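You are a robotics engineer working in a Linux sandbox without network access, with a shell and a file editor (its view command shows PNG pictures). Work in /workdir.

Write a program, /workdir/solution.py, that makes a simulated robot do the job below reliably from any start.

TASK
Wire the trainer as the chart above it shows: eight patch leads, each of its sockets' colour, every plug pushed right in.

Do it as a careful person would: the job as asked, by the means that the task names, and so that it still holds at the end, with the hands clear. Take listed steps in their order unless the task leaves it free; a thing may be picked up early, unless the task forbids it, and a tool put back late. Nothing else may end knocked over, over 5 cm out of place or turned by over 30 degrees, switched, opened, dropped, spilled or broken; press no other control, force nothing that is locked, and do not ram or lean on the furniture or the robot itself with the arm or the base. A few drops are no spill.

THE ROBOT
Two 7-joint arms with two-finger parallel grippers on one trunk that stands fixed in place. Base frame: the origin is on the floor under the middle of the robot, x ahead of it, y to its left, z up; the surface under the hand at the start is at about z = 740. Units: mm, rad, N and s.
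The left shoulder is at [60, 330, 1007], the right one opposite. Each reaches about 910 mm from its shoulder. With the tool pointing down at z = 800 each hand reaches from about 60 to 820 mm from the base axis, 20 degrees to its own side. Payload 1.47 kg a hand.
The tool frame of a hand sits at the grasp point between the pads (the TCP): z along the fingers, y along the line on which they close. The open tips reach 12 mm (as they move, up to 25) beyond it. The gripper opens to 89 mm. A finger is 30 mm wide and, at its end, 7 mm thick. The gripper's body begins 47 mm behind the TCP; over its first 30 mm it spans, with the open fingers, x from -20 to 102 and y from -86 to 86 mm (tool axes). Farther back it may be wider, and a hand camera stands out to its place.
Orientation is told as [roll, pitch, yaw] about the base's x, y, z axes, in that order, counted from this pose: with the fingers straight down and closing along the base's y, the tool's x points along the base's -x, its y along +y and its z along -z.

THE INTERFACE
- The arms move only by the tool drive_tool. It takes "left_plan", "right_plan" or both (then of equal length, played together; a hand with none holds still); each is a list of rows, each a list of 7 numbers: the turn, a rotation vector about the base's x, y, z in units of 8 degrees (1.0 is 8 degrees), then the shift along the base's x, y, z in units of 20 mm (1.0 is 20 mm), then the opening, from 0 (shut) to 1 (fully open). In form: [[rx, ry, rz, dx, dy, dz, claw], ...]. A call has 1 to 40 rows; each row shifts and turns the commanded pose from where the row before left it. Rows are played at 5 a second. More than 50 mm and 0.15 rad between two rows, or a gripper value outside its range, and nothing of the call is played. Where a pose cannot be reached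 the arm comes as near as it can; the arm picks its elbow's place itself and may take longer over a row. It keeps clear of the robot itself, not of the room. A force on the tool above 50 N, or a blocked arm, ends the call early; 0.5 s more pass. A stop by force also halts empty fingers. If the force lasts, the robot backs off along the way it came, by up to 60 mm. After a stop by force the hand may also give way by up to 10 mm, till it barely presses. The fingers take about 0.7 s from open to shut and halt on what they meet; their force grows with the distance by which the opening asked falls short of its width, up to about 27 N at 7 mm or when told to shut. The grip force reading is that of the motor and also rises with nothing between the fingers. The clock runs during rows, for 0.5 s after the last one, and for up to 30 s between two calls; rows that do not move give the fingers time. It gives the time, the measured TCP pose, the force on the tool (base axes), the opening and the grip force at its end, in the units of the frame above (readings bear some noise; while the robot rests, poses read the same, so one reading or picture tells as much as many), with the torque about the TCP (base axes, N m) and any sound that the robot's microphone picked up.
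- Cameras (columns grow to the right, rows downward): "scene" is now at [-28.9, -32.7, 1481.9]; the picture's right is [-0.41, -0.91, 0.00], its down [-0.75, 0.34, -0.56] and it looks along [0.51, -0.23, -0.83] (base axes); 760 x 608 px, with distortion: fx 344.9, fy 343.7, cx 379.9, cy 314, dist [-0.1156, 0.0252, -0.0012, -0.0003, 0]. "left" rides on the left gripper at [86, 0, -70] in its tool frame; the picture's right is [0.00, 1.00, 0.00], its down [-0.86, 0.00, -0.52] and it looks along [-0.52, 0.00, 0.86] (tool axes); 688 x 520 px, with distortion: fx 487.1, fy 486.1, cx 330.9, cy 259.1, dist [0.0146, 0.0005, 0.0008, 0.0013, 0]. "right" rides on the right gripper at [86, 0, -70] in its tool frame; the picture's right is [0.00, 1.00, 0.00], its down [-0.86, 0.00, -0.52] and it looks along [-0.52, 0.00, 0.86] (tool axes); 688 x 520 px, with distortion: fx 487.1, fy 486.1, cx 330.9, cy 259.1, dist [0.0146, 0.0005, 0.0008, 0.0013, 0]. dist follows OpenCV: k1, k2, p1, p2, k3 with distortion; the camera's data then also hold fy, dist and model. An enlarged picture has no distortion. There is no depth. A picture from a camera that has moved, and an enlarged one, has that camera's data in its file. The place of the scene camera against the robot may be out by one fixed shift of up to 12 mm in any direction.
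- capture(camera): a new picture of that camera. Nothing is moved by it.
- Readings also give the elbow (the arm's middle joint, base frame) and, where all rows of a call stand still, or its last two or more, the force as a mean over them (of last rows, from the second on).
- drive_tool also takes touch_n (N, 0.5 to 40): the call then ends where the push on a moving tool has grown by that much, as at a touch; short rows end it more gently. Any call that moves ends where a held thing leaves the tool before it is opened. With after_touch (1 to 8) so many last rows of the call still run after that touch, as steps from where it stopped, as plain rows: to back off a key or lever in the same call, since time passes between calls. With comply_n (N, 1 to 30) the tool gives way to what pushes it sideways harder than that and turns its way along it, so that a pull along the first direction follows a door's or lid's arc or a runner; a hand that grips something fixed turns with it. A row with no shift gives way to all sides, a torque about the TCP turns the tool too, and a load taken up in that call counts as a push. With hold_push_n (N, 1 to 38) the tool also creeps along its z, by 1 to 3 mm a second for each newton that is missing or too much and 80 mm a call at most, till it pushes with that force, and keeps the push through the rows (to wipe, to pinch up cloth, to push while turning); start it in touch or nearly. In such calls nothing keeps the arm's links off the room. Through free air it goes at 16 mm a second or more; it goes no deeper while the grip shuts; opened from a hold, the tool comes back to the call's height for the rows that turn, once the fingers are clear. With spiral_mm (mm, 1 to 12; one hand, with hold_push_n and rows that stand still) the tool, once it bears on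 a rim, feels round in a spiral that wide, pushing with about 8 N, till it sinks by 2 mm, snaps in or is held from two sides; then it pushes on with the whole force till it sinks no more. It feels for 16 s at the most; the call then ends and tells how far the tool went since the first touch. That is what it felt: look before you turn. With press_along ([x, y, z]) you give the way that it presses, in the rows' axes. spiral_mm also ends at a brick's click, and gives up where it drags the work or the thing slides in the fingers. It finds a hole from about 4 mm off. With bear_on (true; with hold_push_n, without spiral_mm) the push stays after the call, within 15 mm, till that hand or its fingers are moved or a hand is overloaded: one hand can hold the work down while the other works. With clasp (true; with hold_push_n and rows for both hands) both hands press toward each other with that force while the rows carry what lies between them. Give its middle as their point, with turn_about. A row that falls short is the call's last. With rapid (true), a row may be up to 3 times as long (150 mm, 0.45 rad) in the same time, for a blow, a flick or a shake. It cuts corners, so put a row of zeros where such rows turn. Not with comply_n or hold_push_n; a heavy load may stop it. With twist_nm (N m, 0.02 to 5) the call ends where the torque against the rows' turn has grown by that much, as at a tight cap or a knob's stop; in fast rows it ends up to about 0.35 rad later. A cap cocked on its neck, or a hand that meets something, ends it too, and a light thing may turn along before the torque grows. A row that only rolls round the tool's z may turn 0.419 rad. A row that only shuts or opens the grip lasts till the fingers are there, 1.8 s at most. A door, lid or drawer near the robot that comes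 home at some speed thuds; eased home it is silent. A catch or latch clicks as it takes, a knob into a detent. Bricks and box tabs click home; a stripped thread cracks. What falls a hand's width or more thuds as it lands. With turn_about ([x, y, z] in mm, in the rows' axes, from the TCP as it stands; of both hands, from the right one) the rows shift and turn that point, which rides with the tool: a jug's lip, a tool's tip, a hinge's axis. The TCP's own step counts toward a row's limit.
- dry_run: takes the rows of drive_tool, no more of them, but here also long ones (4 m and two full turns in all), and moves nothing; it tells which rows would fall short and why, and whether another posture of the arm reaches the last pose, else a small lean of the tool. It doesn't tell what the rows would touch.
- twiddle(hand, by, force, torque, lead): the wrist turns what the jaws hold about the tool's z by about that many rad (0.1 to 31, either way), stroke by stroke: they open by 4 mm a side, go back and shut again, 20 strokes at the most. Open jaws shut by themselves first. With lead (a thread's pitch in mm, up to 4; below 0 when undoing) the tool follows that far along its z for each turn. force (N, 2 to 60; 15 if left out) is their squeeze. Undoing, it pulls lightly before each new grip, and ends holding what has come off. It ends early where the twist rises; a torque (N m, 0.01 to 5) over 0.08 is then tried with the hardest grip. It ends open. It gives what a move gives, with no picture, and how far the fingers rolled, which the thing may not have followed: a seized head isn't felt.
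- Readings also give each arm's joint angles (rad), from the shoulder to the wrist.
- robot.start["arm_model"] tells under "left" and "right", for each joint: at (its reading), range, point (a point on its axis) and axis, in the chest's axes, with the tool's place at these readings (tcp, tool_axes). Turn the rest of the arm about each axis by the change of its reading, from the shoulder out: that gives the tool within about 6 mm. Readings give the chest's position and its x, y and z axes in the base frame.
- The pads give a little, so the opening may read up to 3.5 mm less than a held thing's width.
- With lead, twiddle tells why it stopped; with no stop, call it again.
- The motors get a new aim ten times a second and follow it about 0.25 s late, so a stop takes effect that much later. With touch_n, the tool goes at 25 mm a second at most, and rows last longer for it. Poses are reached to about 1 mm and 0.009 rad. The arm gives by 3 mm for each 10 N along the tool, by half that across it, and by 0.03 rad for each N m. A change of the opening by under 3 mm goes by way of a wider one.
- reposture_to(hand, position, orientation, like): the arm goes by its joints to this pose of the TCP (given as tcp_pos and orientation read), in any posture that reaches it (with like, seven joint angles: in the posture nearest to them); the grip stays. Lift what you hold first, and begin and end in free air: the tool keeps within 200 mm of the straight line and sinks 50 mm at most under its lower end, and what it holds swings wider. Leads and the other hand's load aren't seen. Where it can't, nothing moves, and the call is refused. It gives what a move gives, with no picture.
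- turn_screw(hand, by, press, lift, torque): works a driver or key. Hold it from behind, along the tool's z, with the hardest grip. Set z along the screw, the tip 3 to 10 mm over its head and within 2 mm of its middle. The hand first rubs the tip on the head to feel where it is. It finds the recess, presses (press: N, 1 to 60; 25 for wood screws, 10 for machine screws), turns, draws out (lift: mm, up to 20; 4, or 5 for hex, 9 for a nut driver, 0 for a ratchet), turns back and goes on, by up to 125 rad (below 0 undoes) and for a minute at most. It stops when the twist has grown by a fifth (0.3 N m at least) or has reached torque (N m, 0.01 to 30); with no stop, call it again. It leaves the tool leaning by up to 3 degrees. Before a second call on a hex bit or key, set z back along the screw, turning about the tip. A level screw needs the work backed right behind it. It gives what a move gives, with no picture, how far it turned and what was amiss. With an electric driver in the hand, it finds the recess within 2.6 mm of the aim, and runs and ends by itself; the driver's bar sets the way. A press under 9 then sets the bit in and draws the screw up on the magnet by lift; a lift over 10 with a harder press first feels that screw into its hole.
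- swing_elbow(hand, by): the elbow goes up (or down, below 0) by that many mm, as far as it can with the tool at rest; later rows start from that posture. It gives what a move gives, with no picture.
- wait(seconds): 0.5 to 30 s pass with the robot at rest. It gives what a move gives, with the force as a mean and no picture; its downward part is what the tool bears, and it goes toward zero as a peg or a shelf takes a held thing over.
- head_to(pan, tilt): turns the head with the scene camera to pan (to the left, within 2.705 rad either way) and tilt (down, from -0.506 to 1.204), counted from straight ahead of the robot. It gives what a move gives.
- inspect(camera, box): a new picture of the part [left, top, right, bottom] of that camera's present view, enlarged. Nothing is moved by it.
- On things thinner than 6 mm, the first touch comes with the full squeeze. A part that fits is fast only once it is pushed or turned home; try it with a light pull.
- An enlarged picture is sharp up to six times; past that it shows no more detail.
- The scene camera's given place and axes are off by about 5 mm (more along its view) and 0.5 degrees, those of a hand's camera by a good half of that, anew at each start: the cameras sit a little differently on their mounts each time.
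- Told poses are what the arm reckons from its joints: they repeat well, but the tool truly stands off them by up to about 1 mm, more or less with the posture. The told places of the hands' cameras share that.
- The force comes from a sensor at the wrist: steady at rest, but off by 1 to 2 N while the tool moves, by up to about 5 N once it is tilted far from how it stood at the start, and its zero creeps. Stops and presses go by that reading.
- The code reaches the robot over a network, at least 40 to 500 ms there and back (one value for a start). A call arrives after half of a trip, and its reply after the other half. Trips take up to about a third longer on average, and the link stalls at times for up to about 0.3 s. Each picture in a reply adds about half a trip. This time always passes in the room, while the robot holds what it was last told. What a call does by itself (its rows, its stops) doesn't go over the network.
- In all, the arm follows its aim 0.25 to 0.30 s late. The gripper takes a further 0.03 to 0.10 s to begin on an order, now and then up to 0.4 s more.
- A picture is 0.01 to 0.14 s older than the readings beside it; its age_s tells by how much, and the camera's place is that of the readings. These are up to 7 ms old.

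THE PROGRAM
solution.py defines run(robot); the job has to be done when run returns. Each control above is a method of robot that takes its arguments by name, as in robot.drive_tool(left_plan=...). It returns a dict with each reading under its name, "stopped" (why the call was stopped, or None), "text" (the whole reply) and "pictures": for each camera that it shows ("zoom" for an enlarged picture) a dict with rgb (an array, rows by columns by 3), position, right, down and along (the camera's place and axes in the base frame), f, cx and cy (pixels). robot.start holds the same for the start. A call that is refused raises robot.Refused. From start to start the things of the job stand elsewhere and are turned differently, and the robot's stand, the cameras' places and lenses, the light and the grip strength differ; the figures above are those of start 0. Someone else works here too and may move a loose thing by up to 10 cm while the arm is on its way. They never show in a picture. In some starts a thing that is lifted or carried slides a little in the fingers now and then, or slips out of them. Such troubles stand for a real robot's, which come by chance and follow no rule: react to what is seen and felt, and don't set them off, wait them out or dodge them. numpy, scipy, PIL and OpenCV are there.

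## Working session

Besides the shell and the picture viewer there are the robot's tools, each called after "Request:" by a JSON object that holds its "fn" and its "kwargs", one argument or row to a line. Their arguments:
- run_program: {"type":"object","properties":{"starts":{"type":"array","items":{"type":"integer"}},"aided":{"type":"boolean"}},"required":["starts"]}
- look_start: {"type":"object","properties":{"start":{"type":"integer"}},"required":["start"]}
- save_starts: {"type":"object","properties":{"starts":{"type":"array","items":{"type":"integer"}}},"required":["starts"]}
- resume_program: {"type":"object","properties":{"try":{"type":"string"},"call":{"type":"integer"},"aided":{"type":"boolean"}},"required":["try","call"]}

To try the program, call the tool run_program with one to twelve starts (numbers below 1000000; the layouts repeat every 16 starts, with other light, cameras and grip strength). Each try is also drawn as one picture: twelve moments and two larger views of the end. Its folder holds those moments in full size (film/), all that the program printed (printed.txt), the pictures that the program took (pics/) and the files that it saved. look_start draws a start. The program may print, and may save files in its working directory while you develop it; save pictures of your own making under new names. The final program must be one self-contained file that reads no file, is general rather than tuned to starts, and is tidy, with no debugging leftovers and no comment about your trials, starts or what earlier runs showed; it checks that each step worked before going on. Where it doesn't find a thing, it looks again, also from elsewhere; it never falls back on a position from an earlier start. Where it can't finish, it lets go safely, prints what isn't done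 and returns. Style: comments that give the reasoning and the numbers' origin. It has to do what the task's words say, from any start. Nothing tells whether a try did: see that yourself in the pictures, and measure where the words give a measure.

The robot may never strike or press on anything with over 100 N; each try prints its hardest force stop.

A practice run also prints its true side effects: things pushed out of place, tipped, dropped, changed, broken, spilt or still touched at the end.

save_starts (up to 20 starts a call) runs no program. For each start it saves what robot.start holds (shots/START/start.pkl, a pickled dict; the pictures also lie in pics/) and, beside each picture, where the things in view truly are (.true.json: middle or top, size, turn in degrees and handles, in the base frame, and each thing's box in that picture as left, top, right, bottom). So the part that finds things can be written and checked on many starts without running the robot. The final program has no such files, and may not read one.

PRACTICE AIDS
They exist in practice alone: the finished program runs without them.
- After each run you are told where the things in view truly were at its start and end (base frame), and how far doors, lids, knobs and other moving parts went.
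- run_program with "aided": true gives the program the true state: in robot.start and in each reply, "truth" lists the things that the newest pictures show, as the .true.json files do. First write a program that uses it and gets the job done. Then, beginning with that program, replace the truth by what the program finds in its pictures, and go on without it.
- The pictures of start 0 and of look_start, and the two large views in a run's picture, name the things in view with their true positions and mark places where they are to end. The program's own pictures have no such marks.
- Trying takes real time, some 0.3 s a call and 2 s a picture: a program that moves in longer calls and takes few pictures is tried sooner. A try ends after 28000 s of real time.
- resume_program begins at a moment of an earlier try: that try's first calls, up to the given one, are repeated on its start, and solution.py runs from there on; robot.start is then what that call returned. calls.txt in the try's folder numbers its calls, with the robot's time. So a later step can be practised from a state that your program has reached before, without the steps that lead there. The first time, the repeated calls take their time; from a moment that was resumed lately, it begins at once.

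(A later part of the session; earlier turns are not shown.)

View /workdir/tmp/m0.png

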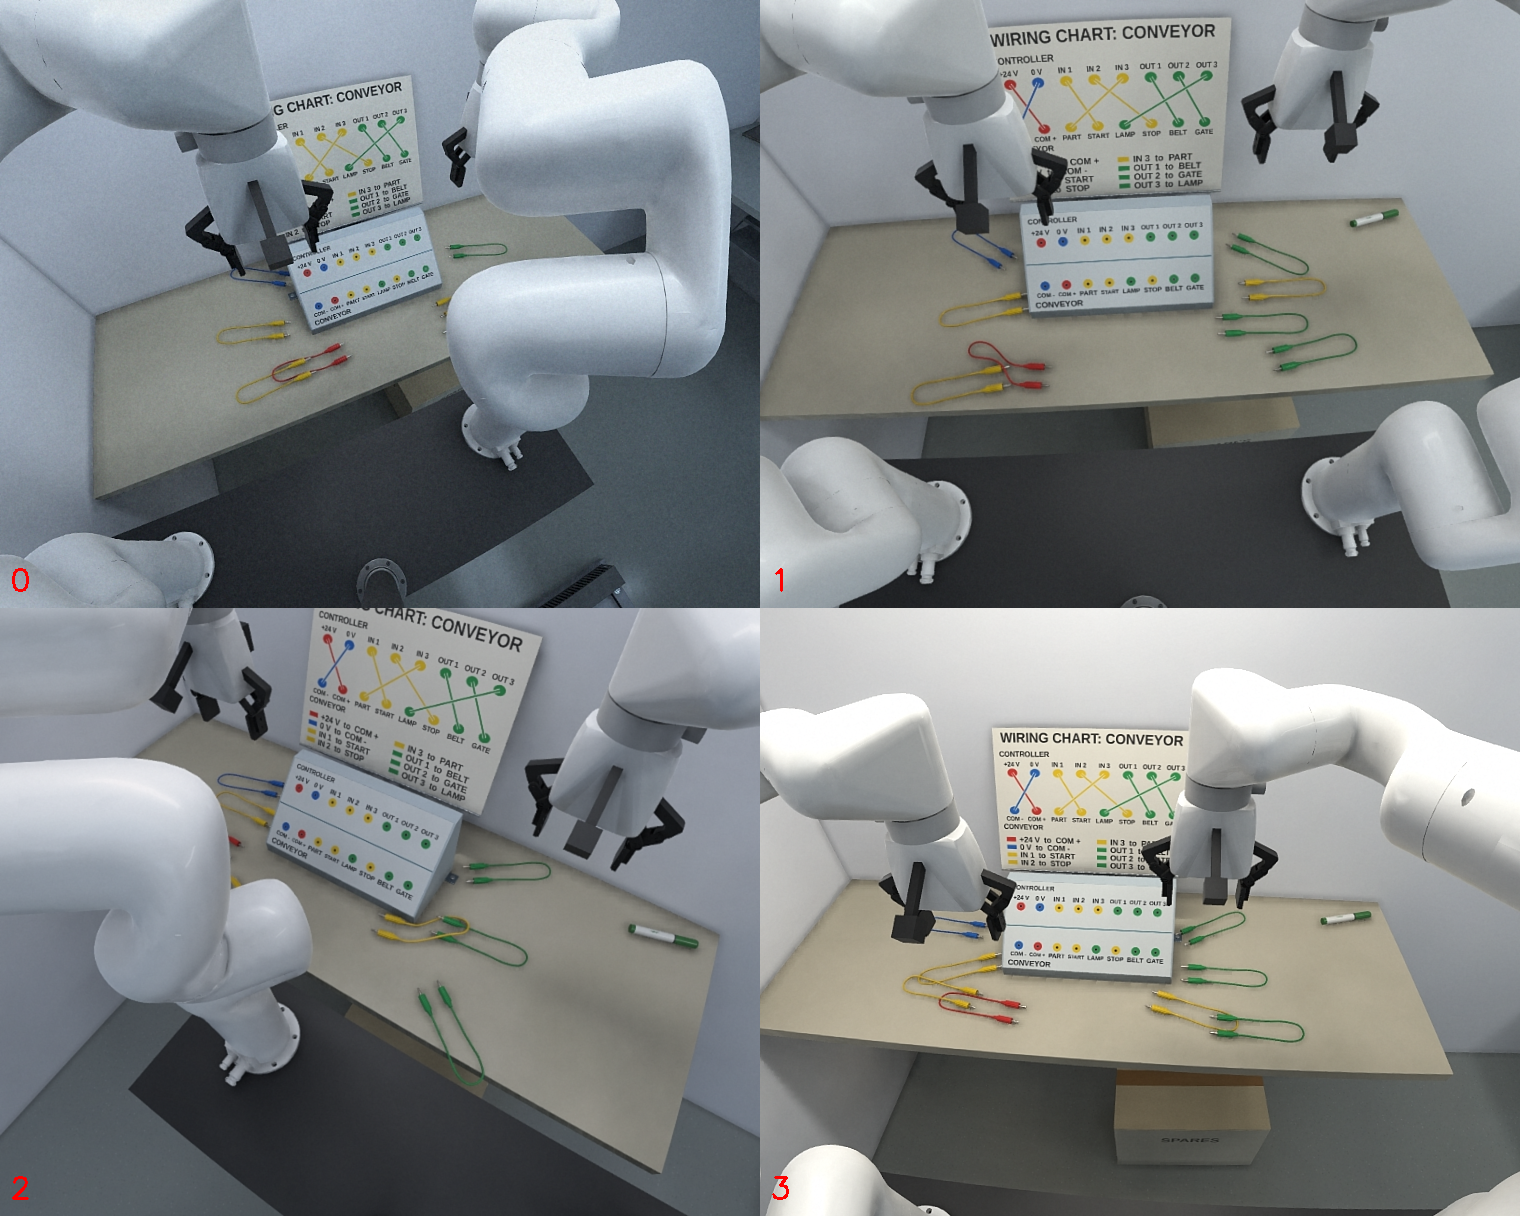

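View /workdir/tmp/m1.png

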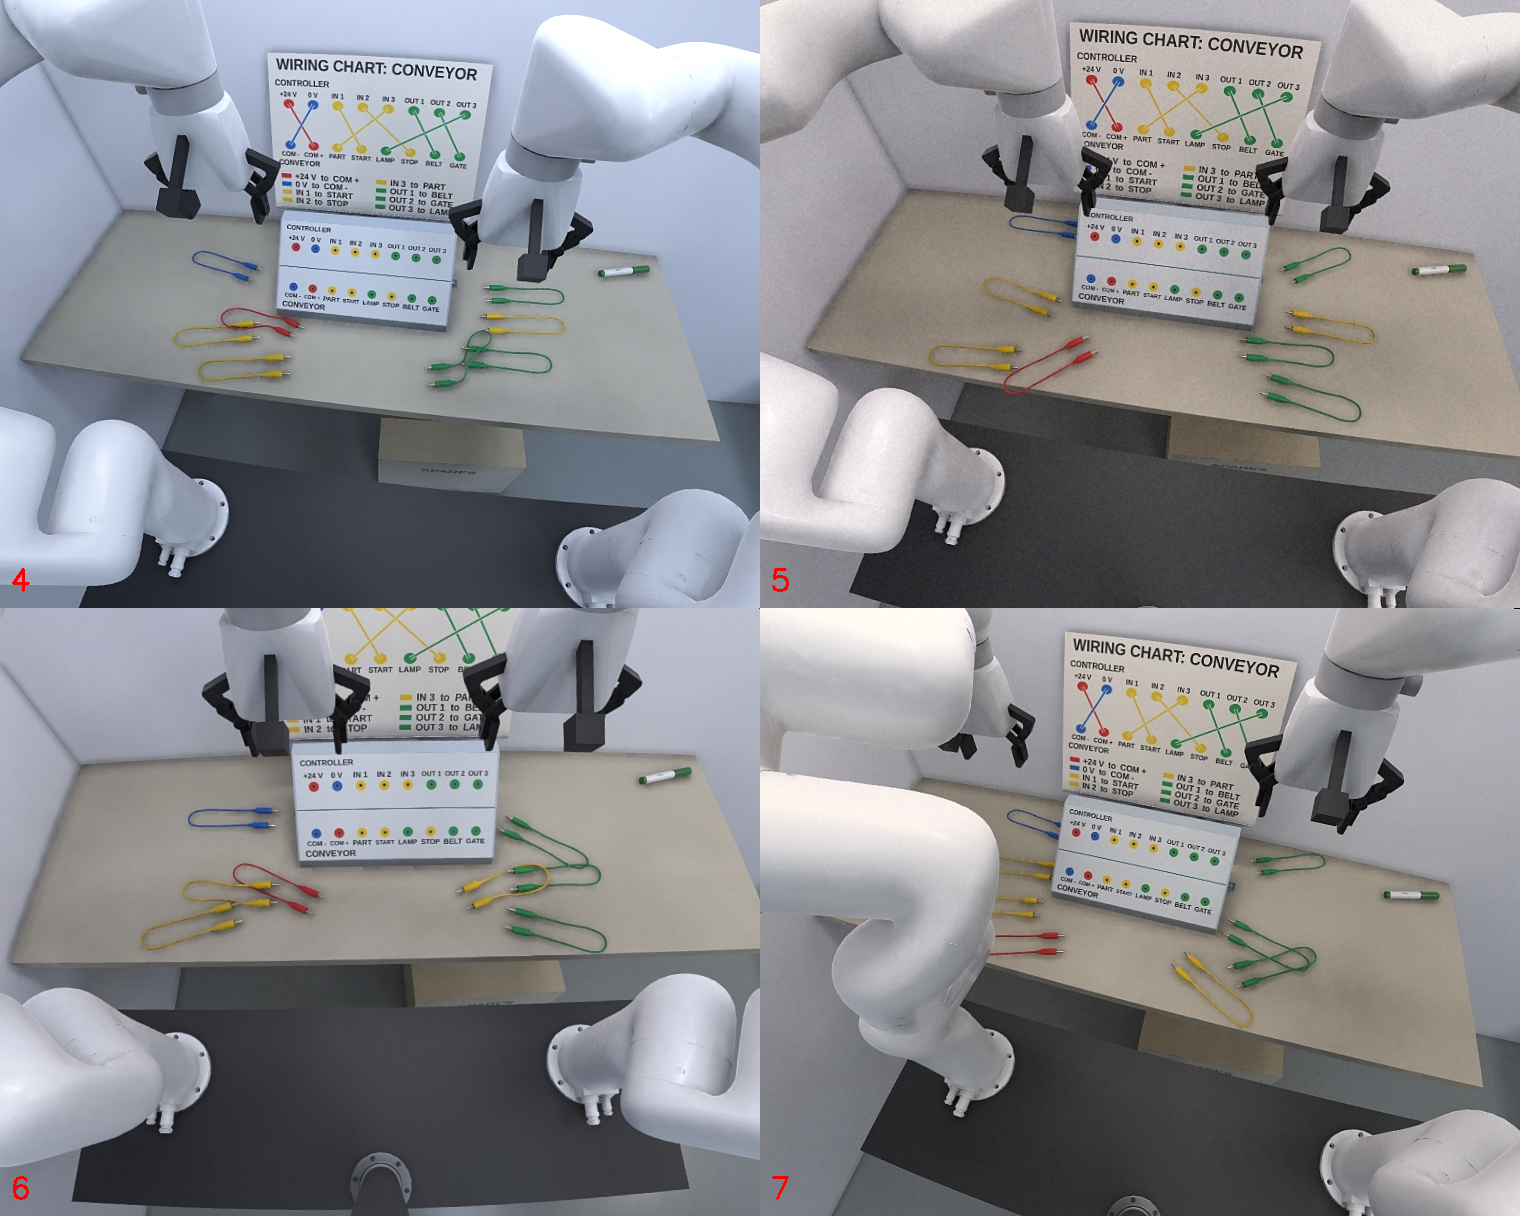

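View /workdir/tmp/m2.png

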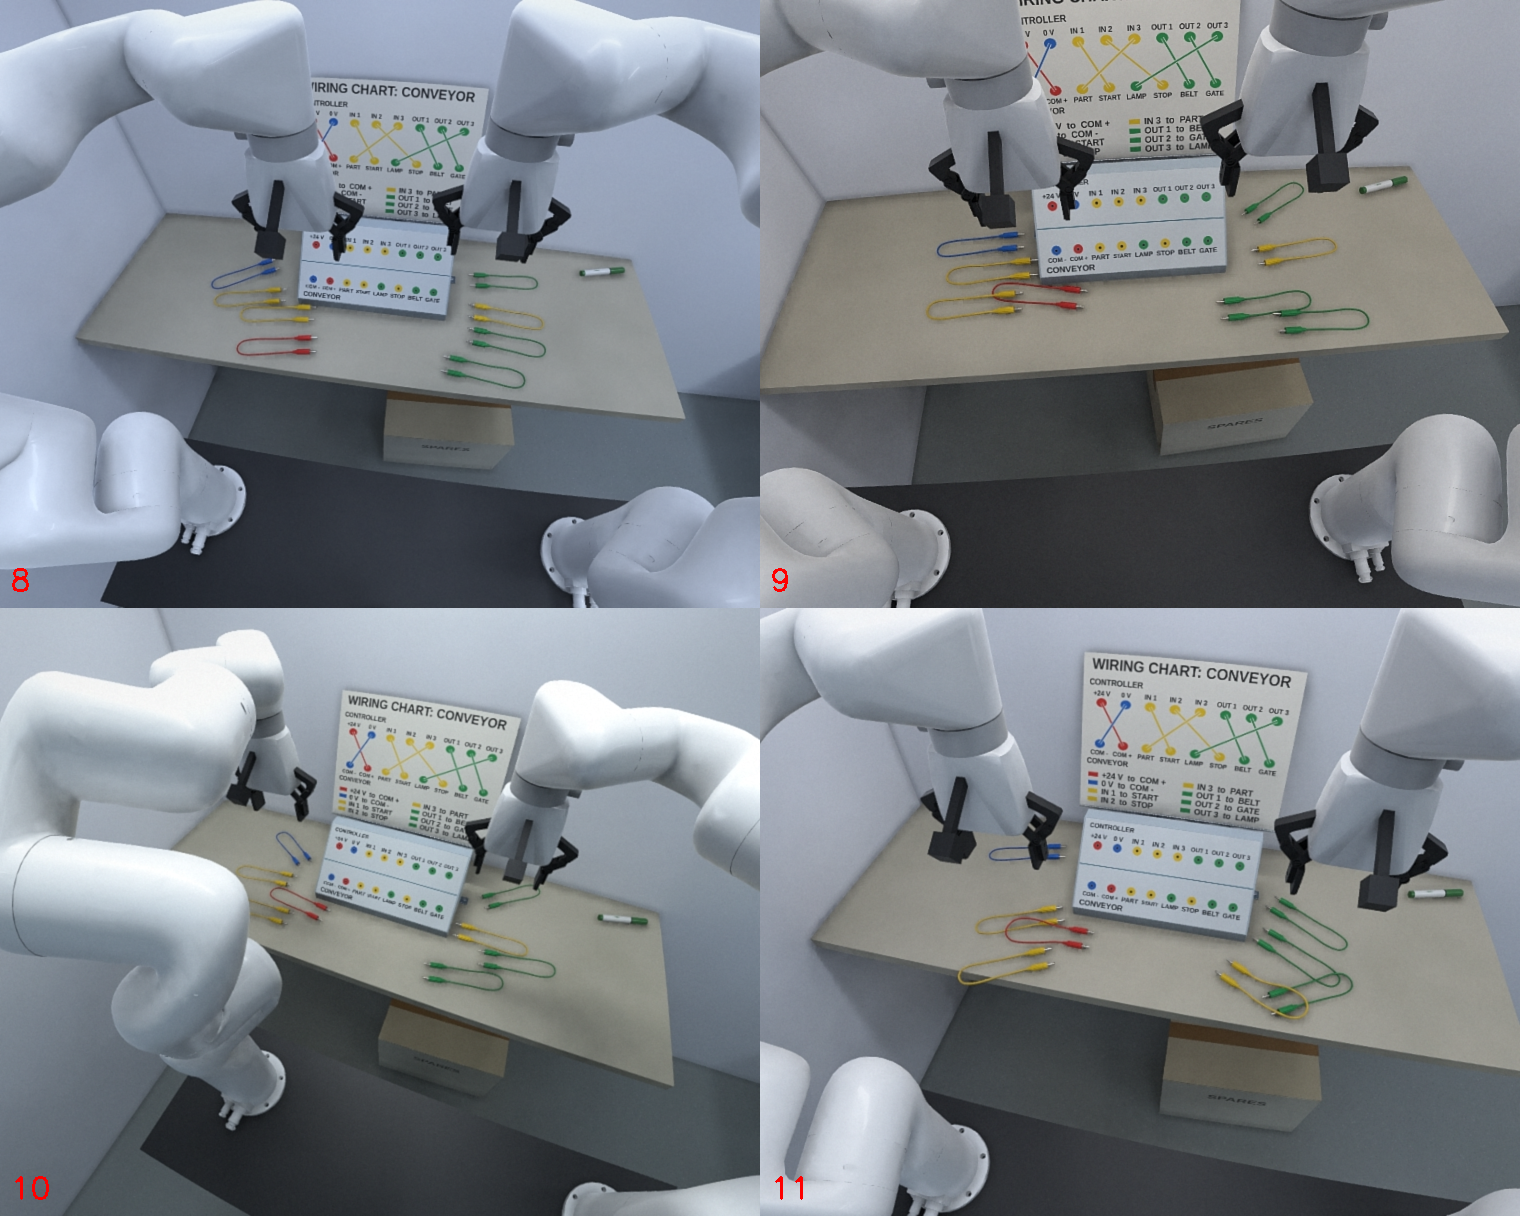

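View /workdir/tmp/m3.png

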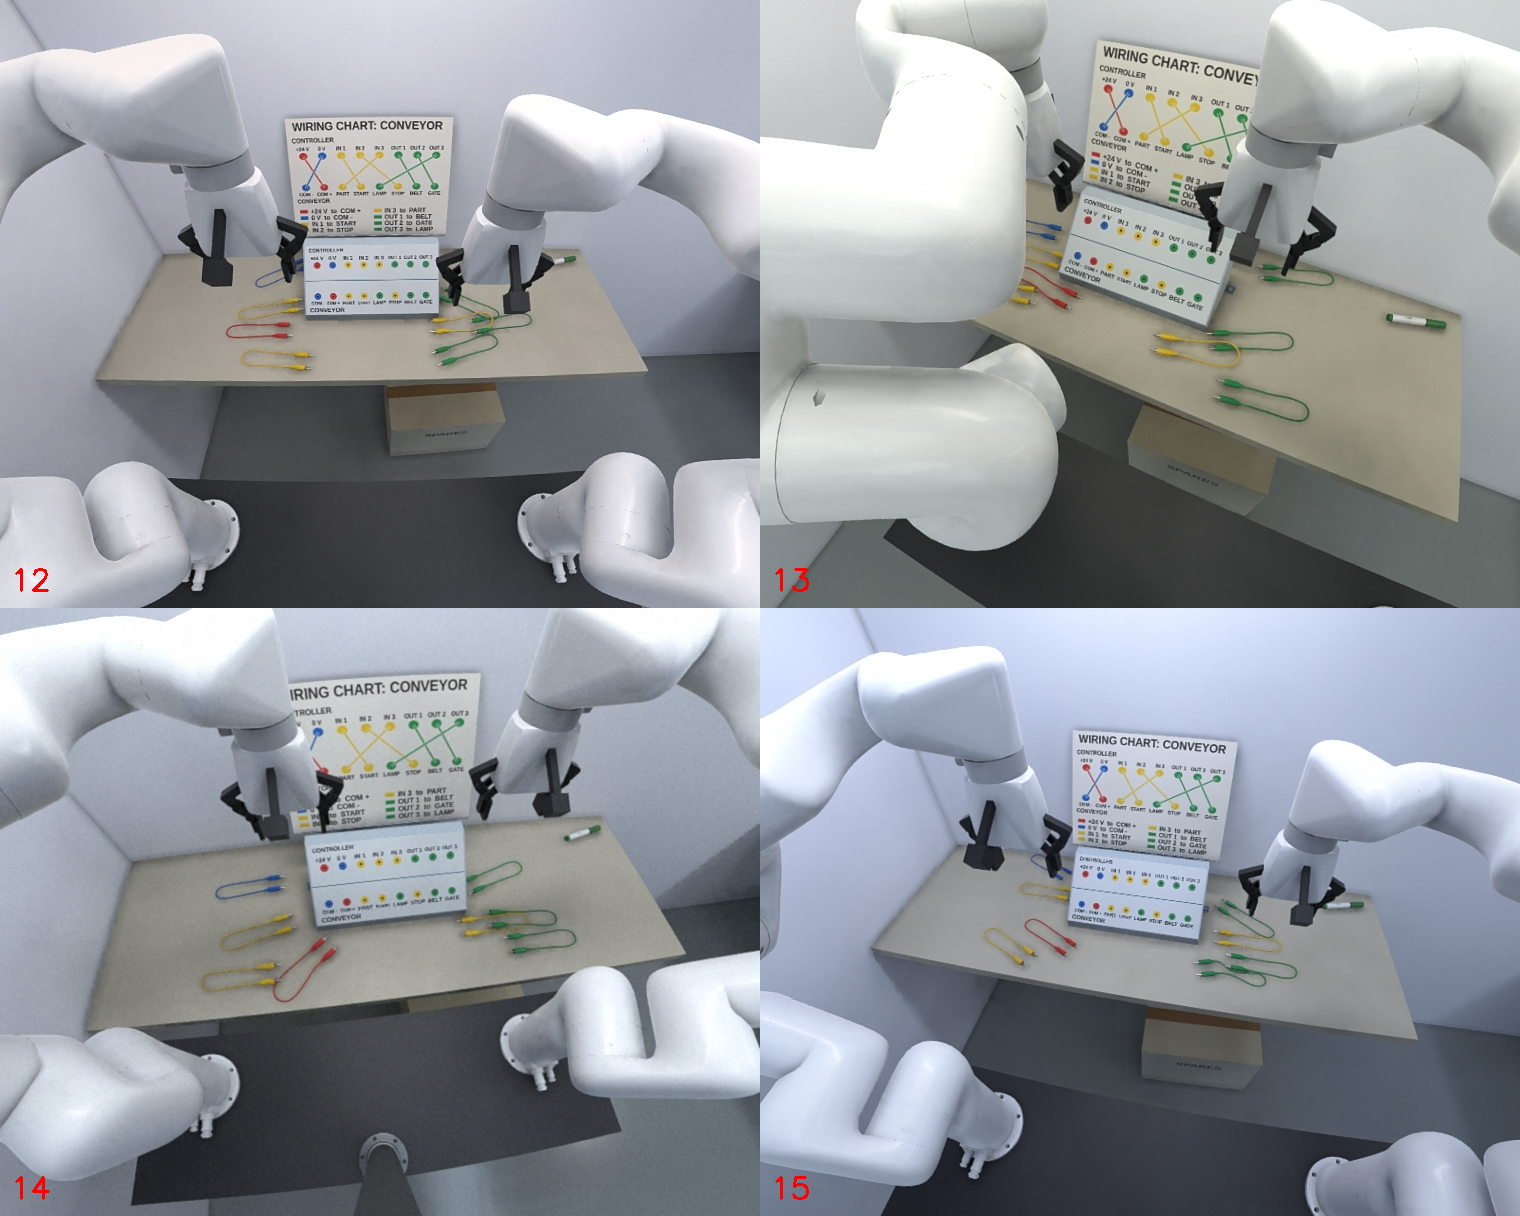

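```bash
cd /workdir; mkdir -p dev; cat > dev/base0.py <<'E'
import time, pickle
import numpy as np, cv2
from scipy.spatial.transform import Rotation as Rot
R0 = np.diag([-1., 1., -1.])
def unit(v): 
    v=np.asarray(v,float); return v/np.linalg.norm(v)
def frame(z, x):
    z=unit(z); x=np.asarray(x,float); x=unit(x-z*(x@z)); return np.c_[x,np.cross(z,x),z]
def ypr(r,p,y): return Rot.from_euler('xyz',[r,p,y],degrees=True).as_matrix()@R0
class B:
    def __init__(s,robot):
        s.r=robot; s.last=robot.start; s.claw={'left':1.,'right':1.}; s.n=0
        for h in s.claw: s.claw[h]=min(1,s.last[h+'_grip_width']/89.)
    def pose(s,h):
        return np.array(s.last[h+'_tcp_pos']), Rot.from_euler('xyz',s.last[h+'_orientation']).as_matrix()@R0
    def call(s,name,**k):
        t=time.time(); c=s.last.get('clock')
        r=getattr(s.r,name)(**k)
        s.last={**s.last,**r}
        print(f'[{name}] real {time.time()-t:.1f} sim {s.last.get("clock")-c:.1f} stopped={r.get("stopped")} pics={list(r.get("pictures",{}))}')
        return r
    def rows(s,goals,step=40,turn=0.13,claw=None,pad=0):
        n=1; d={}
        for h,(p,R) in goals.items():
            p0,Ra=s.pose(h); rv=Rot.from_matrix(R@Ra.T).as_rotvec(); dp=np.array(p)-p0
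            d[h]=(rv,dp); n=max(n,int(np.ceil(max(np.linalg.norm(dp)/step,np.linalg.norm(rv)/turn))))
        out={}
        for h,(rv,dp) in d.items():
            if claw is not None: s.claw[h]=claw
            out[h+'_plan']=[[*map(float,rv/n/np.radians(8)),*map(float,dp/n/20),s.claw[h]]]*n+[[0]*6+[s.claw[h]]]*pad
        return out
    def move(s,goals,step=40,turn=0.13,claw=None,pad=0,**k):
        r=s.call('drive_tool',**s.rows(goals,step,turn,claw,pad),**k)
        for h,(p,R) in goals.items():
            p1,R1=s.pose(h); print('   ',h,'err',np.round(p1-p,1),round(np.degrees(Rot.from_matrix(R1@R.T).magnitude()),2),'F',s.last[h+'_ft_force'],'w',s.last[h+'_grip_width'],s.last[h+'_finger_force'],s.last[h+'_joint angles'])
        return r
    def grip(s,h,c,n=1):
        s.claw[h]=c
        r=s.call('drive_tool',**{h+'_plan':[[0]*6+[c]]*n}); print('   grip',s.last[h+'_grip_width'],s.last[h+'_finger_force']); return r
    def keep(s,name,r):
        pickle.dump({**s.last,**r},open(name+'.pkl','wb'))
    def cap(s,cam,name):
        r=s.call('capture',camera=cam); s.keep(name,r); return r
    def zoom(s,cam,box,name):
        r=s.call('inspect',camera=cam,box=box); s.keep(name,r); return r
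def project(pic,P):
    P=np.atleast_2d(P)-pic['position']; X=np.c_[P@pic['right'],P@pic['down'],P@pic['along']]
    K=np.array([[pic['f'],0,pic['cx']],[0,pic.get('fy',pic['f']),pic['cy']],[0,0,1.]])
    return cv2.projectPoints(X,np.zeros(3),np.zeros(3),K,np.array(pic.get('dist',np.zeros(5)),float))[0][:,0]
def rays(pic,uv):
    K=np.array([[pic['f'],0,pic['cx']],[0,pic.get('fy',pic['f']),pic['cy']],[0,0,1.]])
    n=cv2.undistortPoints(np.asarray(uv,float).reshape(-1,1,2),K,np.array(pic.get('dist',np.zeros(5)),float))[:,0]
    d=n[:,:1]*pic['right']+n[:,1:]*pic['down']+pic['along']; return d/np.linalg.norm(d,axis=1,keepdims=True)
E
cat > dev/e1.py <<'E'
def run(robot):
    b=B(robot)
    r=b.move({'left':([380,330,1000],ypr(0,0,0)),'right':([400,-330,1000],ypr(0,0,0))})
    print(r['text']); print(r.keys())
    r=b.cap('scene','a_scene'); print(r['text'])
    b.zoom('scene',[230,0,490,330],'a_scenez')
    r=b.move({'right':([440,-60,980],ypr(0,0,0))})
    b.cap('right','b_right')
    r=b.move({'right':([440,60,980],ypr(0,0,0))})
    b.cap('right','c_right')
    r=b.move({'right':([480,0,900],ypr(0,-20,0))})
    b.cap('right','d_right')
    r=b.zoom('right',[280,150,420,260],'d_rightz'); print(r['text'])
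    r=b.move({'right':([400,-330,1000],ypr(0,0,0))})
    r=b.move({'left':([400,200,800],ypr(0,0,0))},claw=0.3)
    b.cap('left','e_left')
    r=b.move({'left':([290,190,800],ypr(0,0,0))},claw=0.15)
    b.cap('left','f_left')
    r=b.zoom('left',[180,100,460,310],'f_leftz')
    r=b.move({'left':([330,100,1000],ypr(0,0,0)),'right':([330,-60,960],frame([0,0.5,-0.86],[0,-1,0]))})
    b.cap('right','g_right')
    b.cap('scene','g_scene')
    r=b.call('dry_run',right_plan=[[0,0,0,30,0,0,1]]); print(r)
    r=b.call('wait',seconds=5); print(r['text'])
E
cat dev/base0.py dev/e1.py > solution.py
```

```text
(no output)
```

Request:
{"fn": "run_program", "kwargs": {
  "starts": [1],
  "aided": true
}}

```text
start 1: the program ran to its end; ended at 23 s after 21 calls; force stops 0; side effects: none; picture: runs/003_start1/film.png
truly, at the start (base frame, mm): red patch lead middle [349.0, 257.0, 746.0]; red plug middle [290.0, 174.0, 746.0], turned -6.0 degrees; red plug middle [328.0, 171.0, 746.0], turned -6.0 degrees; blue patch lead middle [659.0, 348.0, 743.0]; blue plug middle [583.0, 281.0, 746.0], turned -38.0 degrees; blue plug middle [613.0, 258.0, 746.0], turned -38.0 degrees; yellow patch lead middle [292.0, 348.0, 743.0]; yellow plug middle [290.0, 246.0, 746.0], turned 9.0 degrees; yellow plug middle [327.0, 252.0, 746.0], turned 9.0 degrees; yellow patch lead middle [481.0, -362.0, 743.0]; yellow plug middle [459.0, -263.0, 746.0], turned 1.0 degrees; yellow plug middle [497.0, -262.0, 746.0], turned 1.0 degrees; yellow patch lead middle [459.0, 325.0, 743.0]; yellow plug middle [458.0, 223.0, 746.0], turned 10.0 degrees; yellow plug middle [495.0, 230.0, 746.0], turned 10.0 degrees; green patch lead middle [395.0, -300.0, 743.0]
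truly, at the end (base frame, mm): red patch lead middle [349.0, 257.0, 746.0]; red plug middle [290.0, 174.0, 746.0], turned -6.0 degrees; red plug middle [328.0, 171.0, 746.0], turned -6.0 degrees; blue patch lead middle [659.0, 348.0, 743.0]; blue plug middle [583.0, 281.0, 746.0], turned -38.0 degrees; yellow patch lead middle [292.0, 348.0, 743.0]; yellow plug middle [290.0, 246.0, 746.0], turned 9.0 degrees; yellow plug middle [327.0, 252.0, 746.0], turned 9.0 degrees; yellow patch lead middle [481.0, -362.0, 743.0]; yellow plug middle [459.0, -263.0, 746.0], turned 1.0 degrees; yellow patch lead middle [459.0, 325.0, 743.0]; yellow plug middle [458.0, 223.0, 746.0], turned 10.0 degrees; yellow plug middle [495.0, 230.0, 746.0], turned 10.0 degrees; green patch lead middle [395.0, -300.0, 743.0]; green plug middle [377.0, -200.0, 746.0], turned -1.0 degrees; green plug middle [415.0, -200.0, 746.0], turned -1.0 degrees
.0, 742.0], [267.0, 401.0, 742.0], [285.0, 274.0, 746.0]], 'top_z': 746.0}, {'name': 'yellow plug', 'centre': [290.0, 246.0, 746.0], 'size': [13.0, 13.0, 52.0], 'yaw': 9.0, 'tilt': 90, 'foot_top_z': [738.0, 754.0]}, {'name': 'yellow plug', 'centre': [327.0, 252.0, 746.0], 'size': [13.0, 13.0, 52.0], 'yaw': 9.0, 'tilt': 90, 'foot_top_z': [738.0, 754.0]}, {'name': 'yellow patch lead', 'centre': [481.0, -362.0, 743.0], 'corners': [[497.0, -418.0, 742.0], [498.0, -290.0, 746.0], [460.0, -291.0, 746.0], [470.0, -422.0, 742.0]], 'top_z': 746.0}, {'name': 'yellow plug', 'centre': [459.0, -263.0, 746.0], 'size': [13.0, 13.0, 52.0], 'yaw': 1.0, 'tilt': 90, 'foot_top_z': [738.0, 754.0]}, {'name': 'yellow patch lead', 'centre': [459.0, 325.0, 743.0], 'corners': [[490.0, 258.0, 746.0], [464.0, 383.0, 742.0], [437.0, 381.0, 742.0], [453.0, 251.0, 746.0]], 'top_z':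 746.0}, {'name': 'yellow plug', 'centre': [458.0, 223.0, 746.0], 'size': [13.0, 13.0, 52.0], 'yaw': 10.0, 'tilt': 90, 'foot_top_z': [738.0, 754.0]}, {'name': 'yellow plug', 'centre': [495.0, 230.0, 746.0], 'size': [13.0, 13.0, 52.0], 'yaw': 10.0, 'tilt': 90, 'foot_top_z': [738.0, 754.0]}, {'name': 'green patch lead', 'centre': [395.0, -300.0, 743.0], 'corners': [[410.0, -356.0, 742.0], [415.0, -228.0, 746.0], [377.0, -228.0, 746.0], [380.0, -356.0, 742.0]], 'top_z': 746.0}, {'name': 'green plug', 'centre': [377.0, -200.0, 746.0], 'size': [13.0, 13.0, 52.0], 'yaw': -1.0, 'tilt': 90, 'foot_top_z': [738.0, 754.0]}, {'name': 'green plug', 'centre': [415.0, -200.0, 746.0], 'size': [13.0, 13.0, 52.0], 'yaw': -1.0, 'tilt': 90, 'foot_top_z': [738.0, 754.0]}], 'pictures': {}}
[wait] real 2.5 sim 6.1 stopped=None pics=[]
clock: 23.1
left_tcp_pos: [329.4, 98.5, 1000.3]
left_orientation: [0.002, -0.002, -0.002]
left_ft_force: [0.0, -0.2, 0.0]
left_mean force: [-0.02, -0.24, -0.04]
left_torque: [0.04, 0.01, 0.0]
left_grip_width: 13.6
left_finger_force: 0.1
left_joint angles: [0.916, -0.415, -0.176, 2.344, -0.079, 1.21, -2.361]
left_elbow: [24.0, 391.9, 1296.1]
right_tcp_pos: [330.5, -63.6, 961.0]
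right_orientation: [0.011, -0.522, 1.534]
right_ft_force: [0.1, 0.1, 0.3]
right_mean force: [-0.02, 0.1, 0.36]
right_torque: [-0.02, 0.02, 0.01]
right_grip_width: 88.9
right_finger_force: 0.0
right_joint angles: [2.286, -2.021, -0.988, 2.552, -1.391, 1.742, -3.058]
right_elbow: [273.9, -510.0, 905.0]
chest position: [0.2, 0.1, 1007.0]
chest axes: [[1.0, 0.0, 0.0], [0.0, 1.0, 0.0], [0.0, 0.0, 1.0]]
head pan, tilt: [-0.054, 1.007]
```

```bash
cd /workdir; ls runs/003_start1 runs/003_start1/*/; cut -c1-400 runs/003_start1/printed.txt | grep -v "^left_\|^right_\|^chest" | head -80; cat runs/003_start1/calls.txt | cut -c1-150
```

```text
runs/003_start1:
a_scene.pkl
a_scenez.pkl
b_right.pkl
c_right.pkl
calls.txt
d_right.pkl
d_rightz.pkl
e_left.pkl
f_left.pkl
f_leftz.pkl
film
film.png
g_right.pkl
g_scene.pkl
pics
printed.txt
solution.py

runs/003_start1/film/:
00_0s.png
01_2s.png
02_2s.png
03_7s.png
04_7s.png
05_13s.png
06_13s.png
07_17s.png
08_17s.png
09_23s.png
10_23s.png
11_23s.png

runs/003_start1/pics/:
000_left.json
000_left.png
000_right.json
000_right.png
000_scene.json
000_scene.png
002_scene.json
002_scene.png
003_zoom.json
003_zoom.png
005_right.json
005_right.png
007_right.json
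007_right.png
010_right.json
010_right.png
011_zoom.json
011_zoom.png
014_left.json
014_left.png
017_left.json
017_left.png
018_zoom.json
018_zoom.png
020_right.json
020_right.png
021_scene.json
021_scene.png
[drive_tool] real 1.1 sim 1.9 stopped=None pics=[]
    left err [-0.8  0.4 -0.4] 0.16 F [0.2, -0.2, 0.2] w 88.9 0.0 [0.59, -0.62, -0.482, 2.435, -0.281, 1.283, -2.873]
    right err [0.  0.5 0.4] 0.2 F [-0.2, 0.0, -0.1] w 88.9 0.1 [1.312, -0.97, -0.929, 2.327, -0.724, 1.543, -2.452]
clock: 1.9
left joints allow a turn about the tool's z of: [1.222, -6.283]
right joints allow a turn about the tool's z of: [6.283, -1.222]
head pan, tilt: [-0.054, 1.007]
dict_keys(['stopped', 'text', 'clock', 'left_tcp_pos', 'left_orientation', 'left_ft_force', 'left_torque', 'left_grip_width', 'left_finger_force', 'left_joint angles', 'left_elbow', 'right_tcp_pos', 'right_orientation', 'right_ft_force', 'right_torque', 'right_grip_width', 'right_finger_force', 'right_joint angles', 'right_elbow', "left joints allow a turn about the tool's z of", "right joints all
[capture] real 1.4 sim 0.0 stopped=None pics=['scene']
taken
[inspect] real 1.0 sim 0.0 stopped=None pics=['zoom']
[drive_tool] real 1.2 sim 2.5 stopped=None pics=[]
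    right err [-1.   0.6  0.1] 0.32 F [-0.1, 0.5, 0.4] w 88.9 0.1 [2.218, -0.361, -1.454, 2.009, -0.384, 1.206, -2.227]
[capture] real 1.0 sim 0.0 stopped=None pics=['right']
[drive_tool] real 0.7 sim 1.4 stopped=None pics=[]
    right err [ 0.3 -0.6  0.3] 0.52 F [0.1, 0.3, 0.1] w 88.9 0.0 [2.962, -0.525, -1.92, 1.677, -0.511, 1.306, -1.993]
[capture] real 0.9 sim 0.0 stopped=None pics=['right']
[drive_tool] real 0.7 sim 1.3 stopped=None pics=[]
    right err [-0.1  0.   0.2] 0.31 F [-0.4, 0.4, -0.6] w 88.9 0.1 [2.775, -0.339, -1.981, 2.122, -0.819, 0.773, -1.84]
[capture] real 1.2 sim 0.0 stopped=None pics=['right']
[inspect] real 0.6 sim 0.0 stopped=None pics=['zoom']
4.68 times; it has an f, cx and cy of its own
[drive_tool] real 1.5 sim 3.0 stopped=None pics=[]
    right err [-0.1 -1.1 -0.7] 0.52 F [-0.4, -0.2, 0.4] w 88.9 0.1 [1.288, -0.96, -0.922, 2.337, -0.717, 1.522, -2.466]
[drive_tool] real 1.0 sim 1.8 stopped=None pics=[]
    left err [-0.5  0.4 -0.1] 0.18 F [-0.1, -0.4, 0.1] w 26.8 0.0 [0.815, -0.026, -0.452, 2.627, -0.03, 0.539, -2.752]
[capture] real 1.1 sim 0.0 stopped=None pics=['left']
[drive_tool] real 0.8 sim 1.6 stopped=None pics=[]
    left err [0.6 0.6 0.2] 0.34 F [0.4, -0.1, 0.0] w 13.6 0.0 [0.805, -0.36, -0.316, 2.943, -0.202, 0.548, -2.463]
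[capture] real 1.4 sim 0.0 stopped=None pics=['left']
[inspect] real 0.7 sim 0.0 stopped=None pics=['zoom']
[drive_tool] real 1.9 sim 3.5 stopped=None pics=[]
    left err [-0.9 -1.3  0. ] 0.28 F [0.1, 0.0, 0.0] w 13.6 0.1 [0.916, -0.417, -0.176, 2.344, -0.079, 1.21, -2.36]
    right err [ 0.7 -3.3  1.8] 1.74 F [0.0, 0.1, 0.6] w 88.9 0.0 [2.288, -2.026, -0.984, 2.55, -1.389, 1.744, -3.061]
[capture] real 1.0 sim 0.0 stopped=None pics=['right']
[capture] real 1.0 sim 0.0 stopped=None pics=['scene']
[dry_run] real 0.3 sim 0.0 stopped=None pics=[]
{'stopped': None, 'text': 'right hand would fall short: row 1 (row 1: joint 2, 7 at its end (1 is at the shoulder); short by 592.0 mm and 0.017 rad; no clear posture reaches the last pose from here)', 'right hand would fall short': 'row 1 (row 1: joint 2, 7 at its end (1 is at the shoulder); short by 592.0 mm and 0.017 rad; no clear posture reaches the last pose from here)', 'truth': [{'name': 're
[wait] real 2.5 sim 6.1 stopped=None pics=[]
clock: 23.1
head pan, tilt: [-0.054, 1.007]
1 1.9 s drive_tool
2 2.0 s capture
3 2.1 s inspect
4 4.4 s drive_tool
5 4.5 s capture
6 5.8 s drive_tool
7 5.8 s capture
8 7.1 s drive_tool
9 7.2 s capture
10 7.4 s inspect
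11 10.1 s drive_tool
12 11.9 s drive_tool
13 12.0 s capture
14 13.5 s drive_tool
15 13.6 s capture
16 13.7 s inspect
17 17.0 s drive_tool
18 17.1 s capture
19 17.3 s capture
20 17.5 s dry_run
21 23.1 s wait
```

```bash
cd /workdir; cat > dev/mt.py <<'E'
import sys, cv2, numpy as np
# montage: mt.py out cols width files...
out,cols,w=sys.argv[1],int(sys.argv[2]),int(sys.argv[3]); ims=[]
for f in sys.argv[4:]:
    im=cv2.imread(f); h=int(w*520/688); s=min(w/im.shape[1],h/im.shape[0])
    im=cv2.resize(im,None,fx=s,fy=s,interpolation=cv2.INTER_AREA); c=np.zeros((h,w,3),np.uint8); c[:im.shape[0],:im.shape[1]]=im[:h,:w]
    cv2.putText(c,f.split('/')[-1][:-4],(4,14),0,0.5,(255,0,255),1); ims.append(c)
while len(ims)%cols: ims.append(np.zeros_like(ims[0]))
cv2.imwrite(out,np.vstack([np.hstack(ims[i:i+cols]) for i in range(0,len(ims),cols)]))
E
P=runs/003_start1/pics; python3 dev/mt.py tmp/a.png 2 688 $P/005_right.png $P/010_right.png $P/011_zoom.png $P/017_left.png $P/018_zoom.png $P/020_right.png
```

```text
(no output)
```

View /workdir/tmp/a.png

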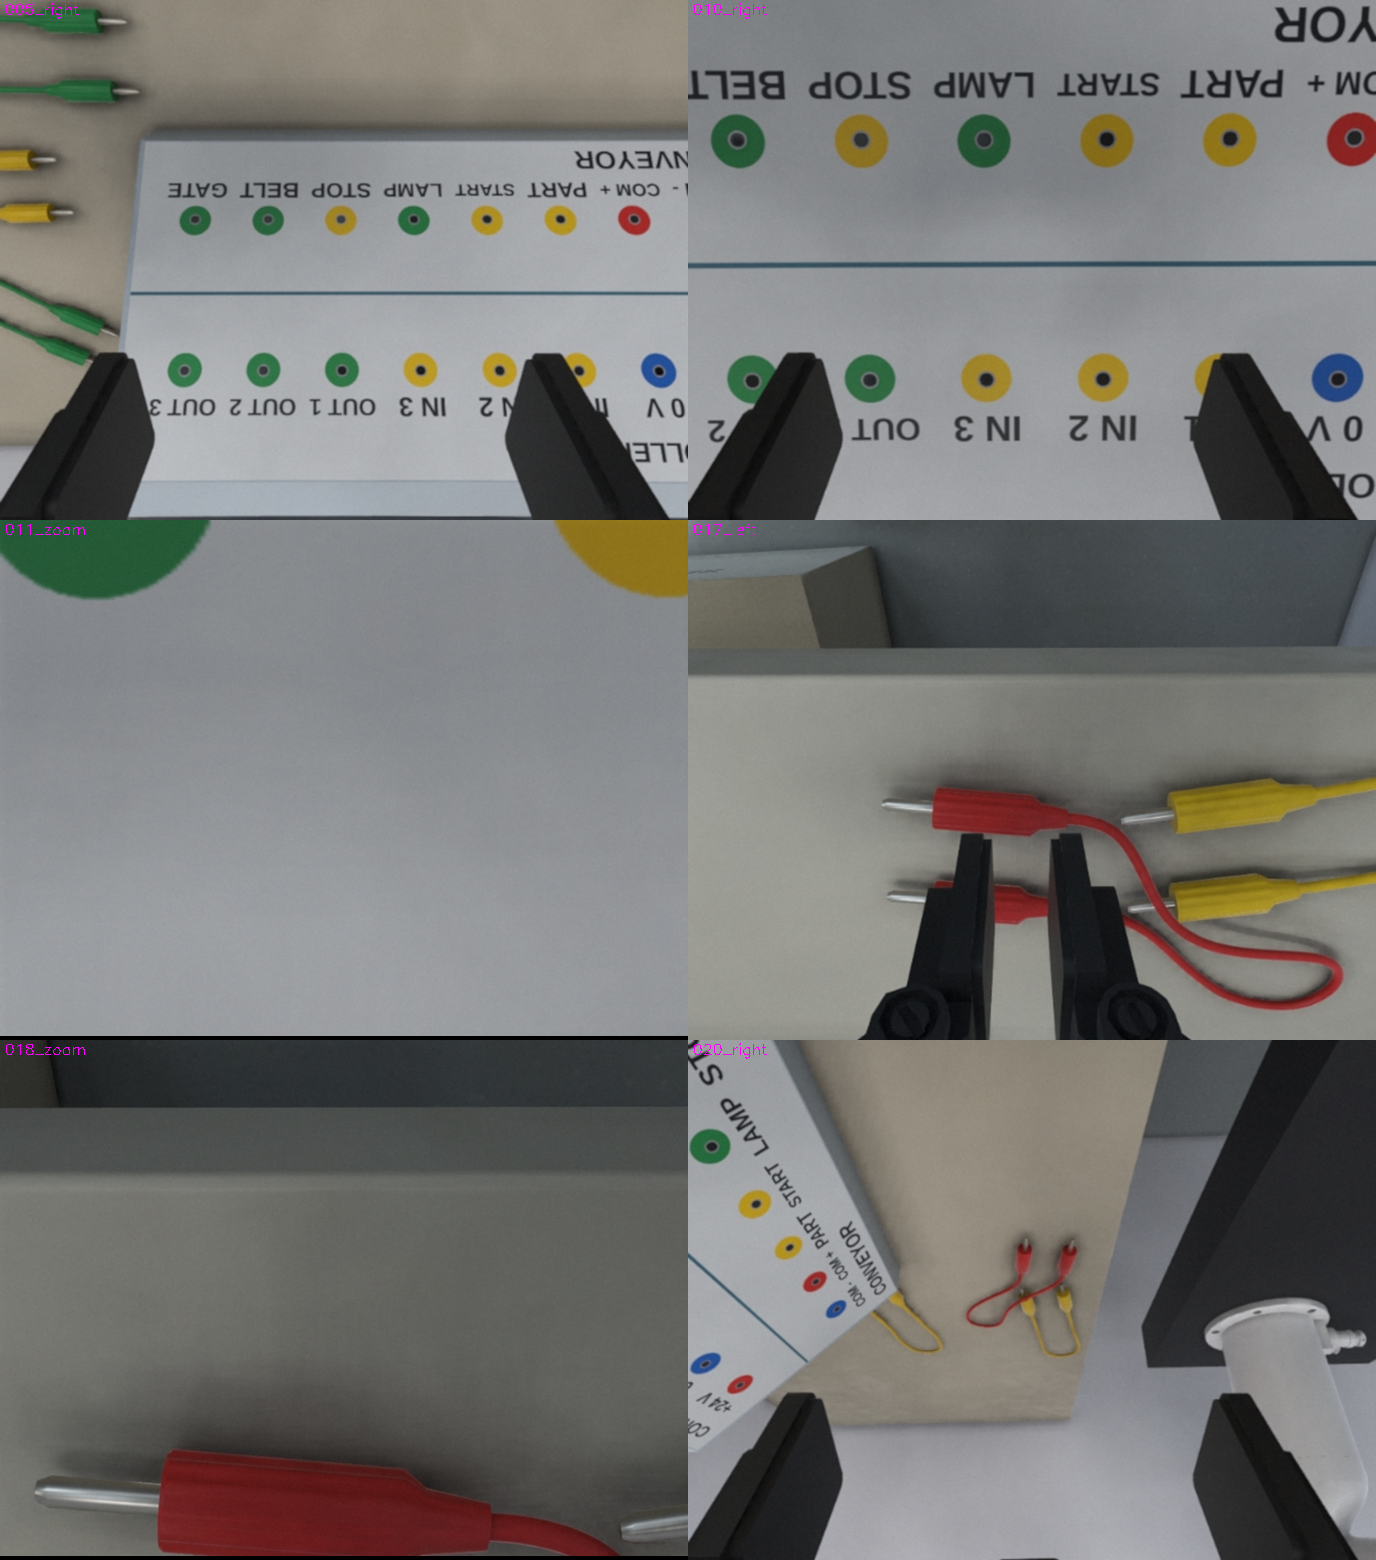

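```bash
cd /workdir; cat > tmp/g1.py <<'E'
import sys; sys.path.insert(0,'dev')
from base0 import *
from scipy.optimize import least_squares
L=lambda n,c: pickle.load(open(f'runs/003_start1/{n}.pkl','rb'))['pictures'][c]
pics=[L('b_right','right'),L('c_right','right'),L('d_right','right')]
def blobs(p):
    hsv=cv2.cvtColor(p['rgb'],cv2.COLOR_RGB2HSV); m=((hsv[...,1]>90)&(hsv[...,2]>50)).astype(np.uint8)
    cs,_=cv2.findContours(m,cv2.RETR_EXTERNAL,cv2.CHAIN_APPROX_NONE); o=[]
    for c in cs:
        if len(c)<30: continue
        (x,y),(a,b),_=cv2.fitEllipse(c)
        if abs(cv2.contourArea(c)/(np.pi*a*b/4)-1)<0.03 and min(a,b)/max(a,b)>0.7: o.append((x,y,a,b))
    return np.array(o)
bl=[blobs(p) for p in pics]
def model(q):
    R=Rot.from_euler('yz',[-q[3],q[4]]).as_matrix()
    return np.array([q[:3]+R@np.array([(r-.5)*q[6],(3.5-i)*q[5],0]) for r in (0,1) for i in range(8)])
q=np.array([550,0,810,0.5,0,36,85.])
def res(q):
    o=[]
    for p,b in zip(pics,bl):
        u=project(p,model(q)); d=np.linalg.norm(u[None]-b[:,None,:2],axis=2); o.append((u[d.argmin(1)]-b[:,:2]).ravel())
    return np.concatenate(o)
best=None
for y in range(-40,41,10):
  for z in (790,810,830):
    q[1]=y;q[2]=z; s=least_squares(res,q,loss='soft_l1')
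    if best is None or s.cost<best.cost: best=s
print(best.cost,best.x,np.degrees(best.x[3:5]),np.abs(best.fun).max()); print(bl[2]); print(model(best.x))
q=best.x; R=Rot.from_euler('yz',[-q[3],q[4]]).as_matrix()
def onp(p,uv):
    d=rays(p,uv); t=((q[:3]-p['position'])@R[:,2])/(d@R[:,2]); return (p['position']+d*t[:,None]-q[:3])@R
print('panel corners',onp(pics[0],[[146,141],[141,141],[400,140],[400,131],[400,481],[400,517],[400,293]]).round(1))
print('ring',onp(pics[2],[[270,140],[323,140],[287,140],[305,140],[289,140],[303,140]]).round(1))
p=L('f_left','left')
def onz(p,uv,z):
    d=rays(p,uv); t=(z-p['position'][2])/d[:,2]; return p['position']+d*t[:,None]
P=onz(p,[[881,804],[934,808],[1034,813],[1042,815],[1069,818],[985,790],[982,832]]-np.array([688,520]),746.3); print(P.round(1),np.linalg.norm(P-P[0],axis=1),np.linalg.norm(P[-1]-P[-2]))
s=pickle.load(open('runs/003_start1/f_left.pkl','rb')); print(s['left_tcp_pos'],s['left_orientation'])
# finger silhouette on pad plane
for n,c,pts,w in (('b_right','right',[[128,353],[134,360],[154,437],[150,450],[125,519],[103,353],[45,510]],88.9),):
    s=pickle.load(open(f'runs/003_start1/{n}.pkl','rb')); p=s['pictures'][c]; Rt=Rot.from_euler('xyz',s[c+'_orientation']).as_matrix()@R0
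    o=(p['position']-s[c+'_tcp_pos'])@Rt; d=rays(p,pts)@Rt; t=(-w/2-o[1])/d[:,1]; print(o,(o+d*t[:,None]).round(1))
E
python3 tmp/g1.py; python3 - <<'E'
import json,glob,numpy as np
for s in range(16):
    T={}
    for f in glob.glob(f'shots/{s}/pics/*.true.json'):
        for t in json.load(open(f))['things']: T[(t['name'],tuple(t['centre']))]=t
    print(s,[(k[0][0],int(k[1][0]),int(k[1][1]),int(k[1][2]),int(t['yaw'])) for k,t in T.items() if 'plug' in k[0]][::2], set(k[0] for k in T if 'plug' not in k[0] and 'lead' not in k[0]))
E
```

```text
0 [('r', 345, -101, 746, 6), ('b', 629, -29, 746, -35), ('y', 341, -10, 746, 3), ('y', 358, -397, 746, 4), ('y', 469, 19, 746, -17)] set()
1 [('r', 290, 174, 746, -6), ('b', 583, 281, 746, -38), ('y', 290, 246, 746, 9), ('y', 459, -263, 746, 1), ('y', 458, 223, 746, 10)] set()
2 [('r', 329, 668, 746, -4), ('b', 531, 695, 746, 13), ('y', 279, 579, 746, -19), ('y', 376, 270, 746, 11), ('y', 482, 653, 746, -1)] set()
3 [('r', 471, 301, 746, -9), ('b', 699, 447, 746, -8), ('y', 500, 401, 746, -14), ('y', 521, 4, 746, -16), ('y', 602, 373, 746, 19)] set()
4 [('r', 443, 263, 746, -18), ('b', 583, 401, 746, -16), ('y', 344, 254, 746, 11), ('y', 504, -175, 746, 6), ('y', 418, 339, 746, 13)] set()
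5 [('r', 332, 188, 746, 40), ('b', 634, 299, 746, -5), ('y', 282, 337, 746, 6), ('y', 457, -216, 746, -3), ('y', 417, 300, 746, -14)] set()
6 [('r', 348, 136, 746, -28), ('b', 541, 226, 746, -4), ('y', 319, 266, 746, 17), ('y', 351, -187, 746, 24), ('y', 362, 205, 746, 1)] set()
7 [('r', 308, 291, 746, 17), ('b', 615, 406, 746, -12), ('y', 379, 372, 746, 10), ('y', 334, 28, 746, -31), ('y', 487, 377, 746, 5)] set()
8 [('r', 402, 238, 746, 10), ('b', 639, 397, 746, 32), ('y', 490, 265, 746, 8), ('y', 557, -154, 746, -4), ('y', 536, 353, 746, 13)] set()
9 [('r', 482, 86, 746, -13), ('b', 640, 210, 746, 1), ('y', 482, 204, 746, 1), ('y', 556, -318, 746, 8), ('y', 564, 178, 746, 1)] set()
10 [('r', 476, 413, 746, -9), ('b', 642, 562, 746, -34), ('y', 428, 493, 746, 2), ('y', 553, 40, 746, 1), ('y', 550, 552, 746, 5)] set()
11 [('r', 507, 259, 746, 0), ('b', 752, 389, 746, 14), ('y', 444, 311, 746, 27), ('y', 490, -44, 746, -30), ('y', 556, 327, 746, 23)] set()
12 [('r', 535, 249, 746, -1), ('b', 805, 220, 746, 32), ('y', 434, 188, 746, -6), ('y', 542, -169, 746, 3), ('y', 625, 230, 746, 11)] set()
13 [('r', 421, 443, 746, -6), ('b', 599, 589, 746, 5), ('y', 392, 526, 746, 13), ('y', 403, 190, 746, 13), ('y', 516, 520, 746, 3)] set()
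14 [('r', 326, 66, 746, 39), ('b', 530, 197, 746, 2), ('y', 271, 206, 746, 1), ('y', 333, -268, 746, 1), ('y', 402, 168, 746, 14)] set()
15 [('r', 494, 328, 746, -27), ('b', 780, 436, 746, -29), ('y', 443, 429, 746, -24), ('y', 606, -90, 746, 0), ('y', 690, 388, 746, -3)] set()Traceback (most recent call last):
  File "/workdir/tmp/g1.py", line 14, in <module>
    bl=[blobs(p) for p in pics]
        ~~~~~^^^
  File "/workdir/tmp/g1.py", line 12, in blobs
    if abs(cv2.contourArea(c)/(np.pi*a*b/4)-1)<0.03 and min(a,b)/max(a,b)>0.7: o.append((x,y,a,b))
           ~~~~~~~~~~~~~~~~~~^^~~~~~~~~~~~~
ZeroDivisionError: float division by zero
```

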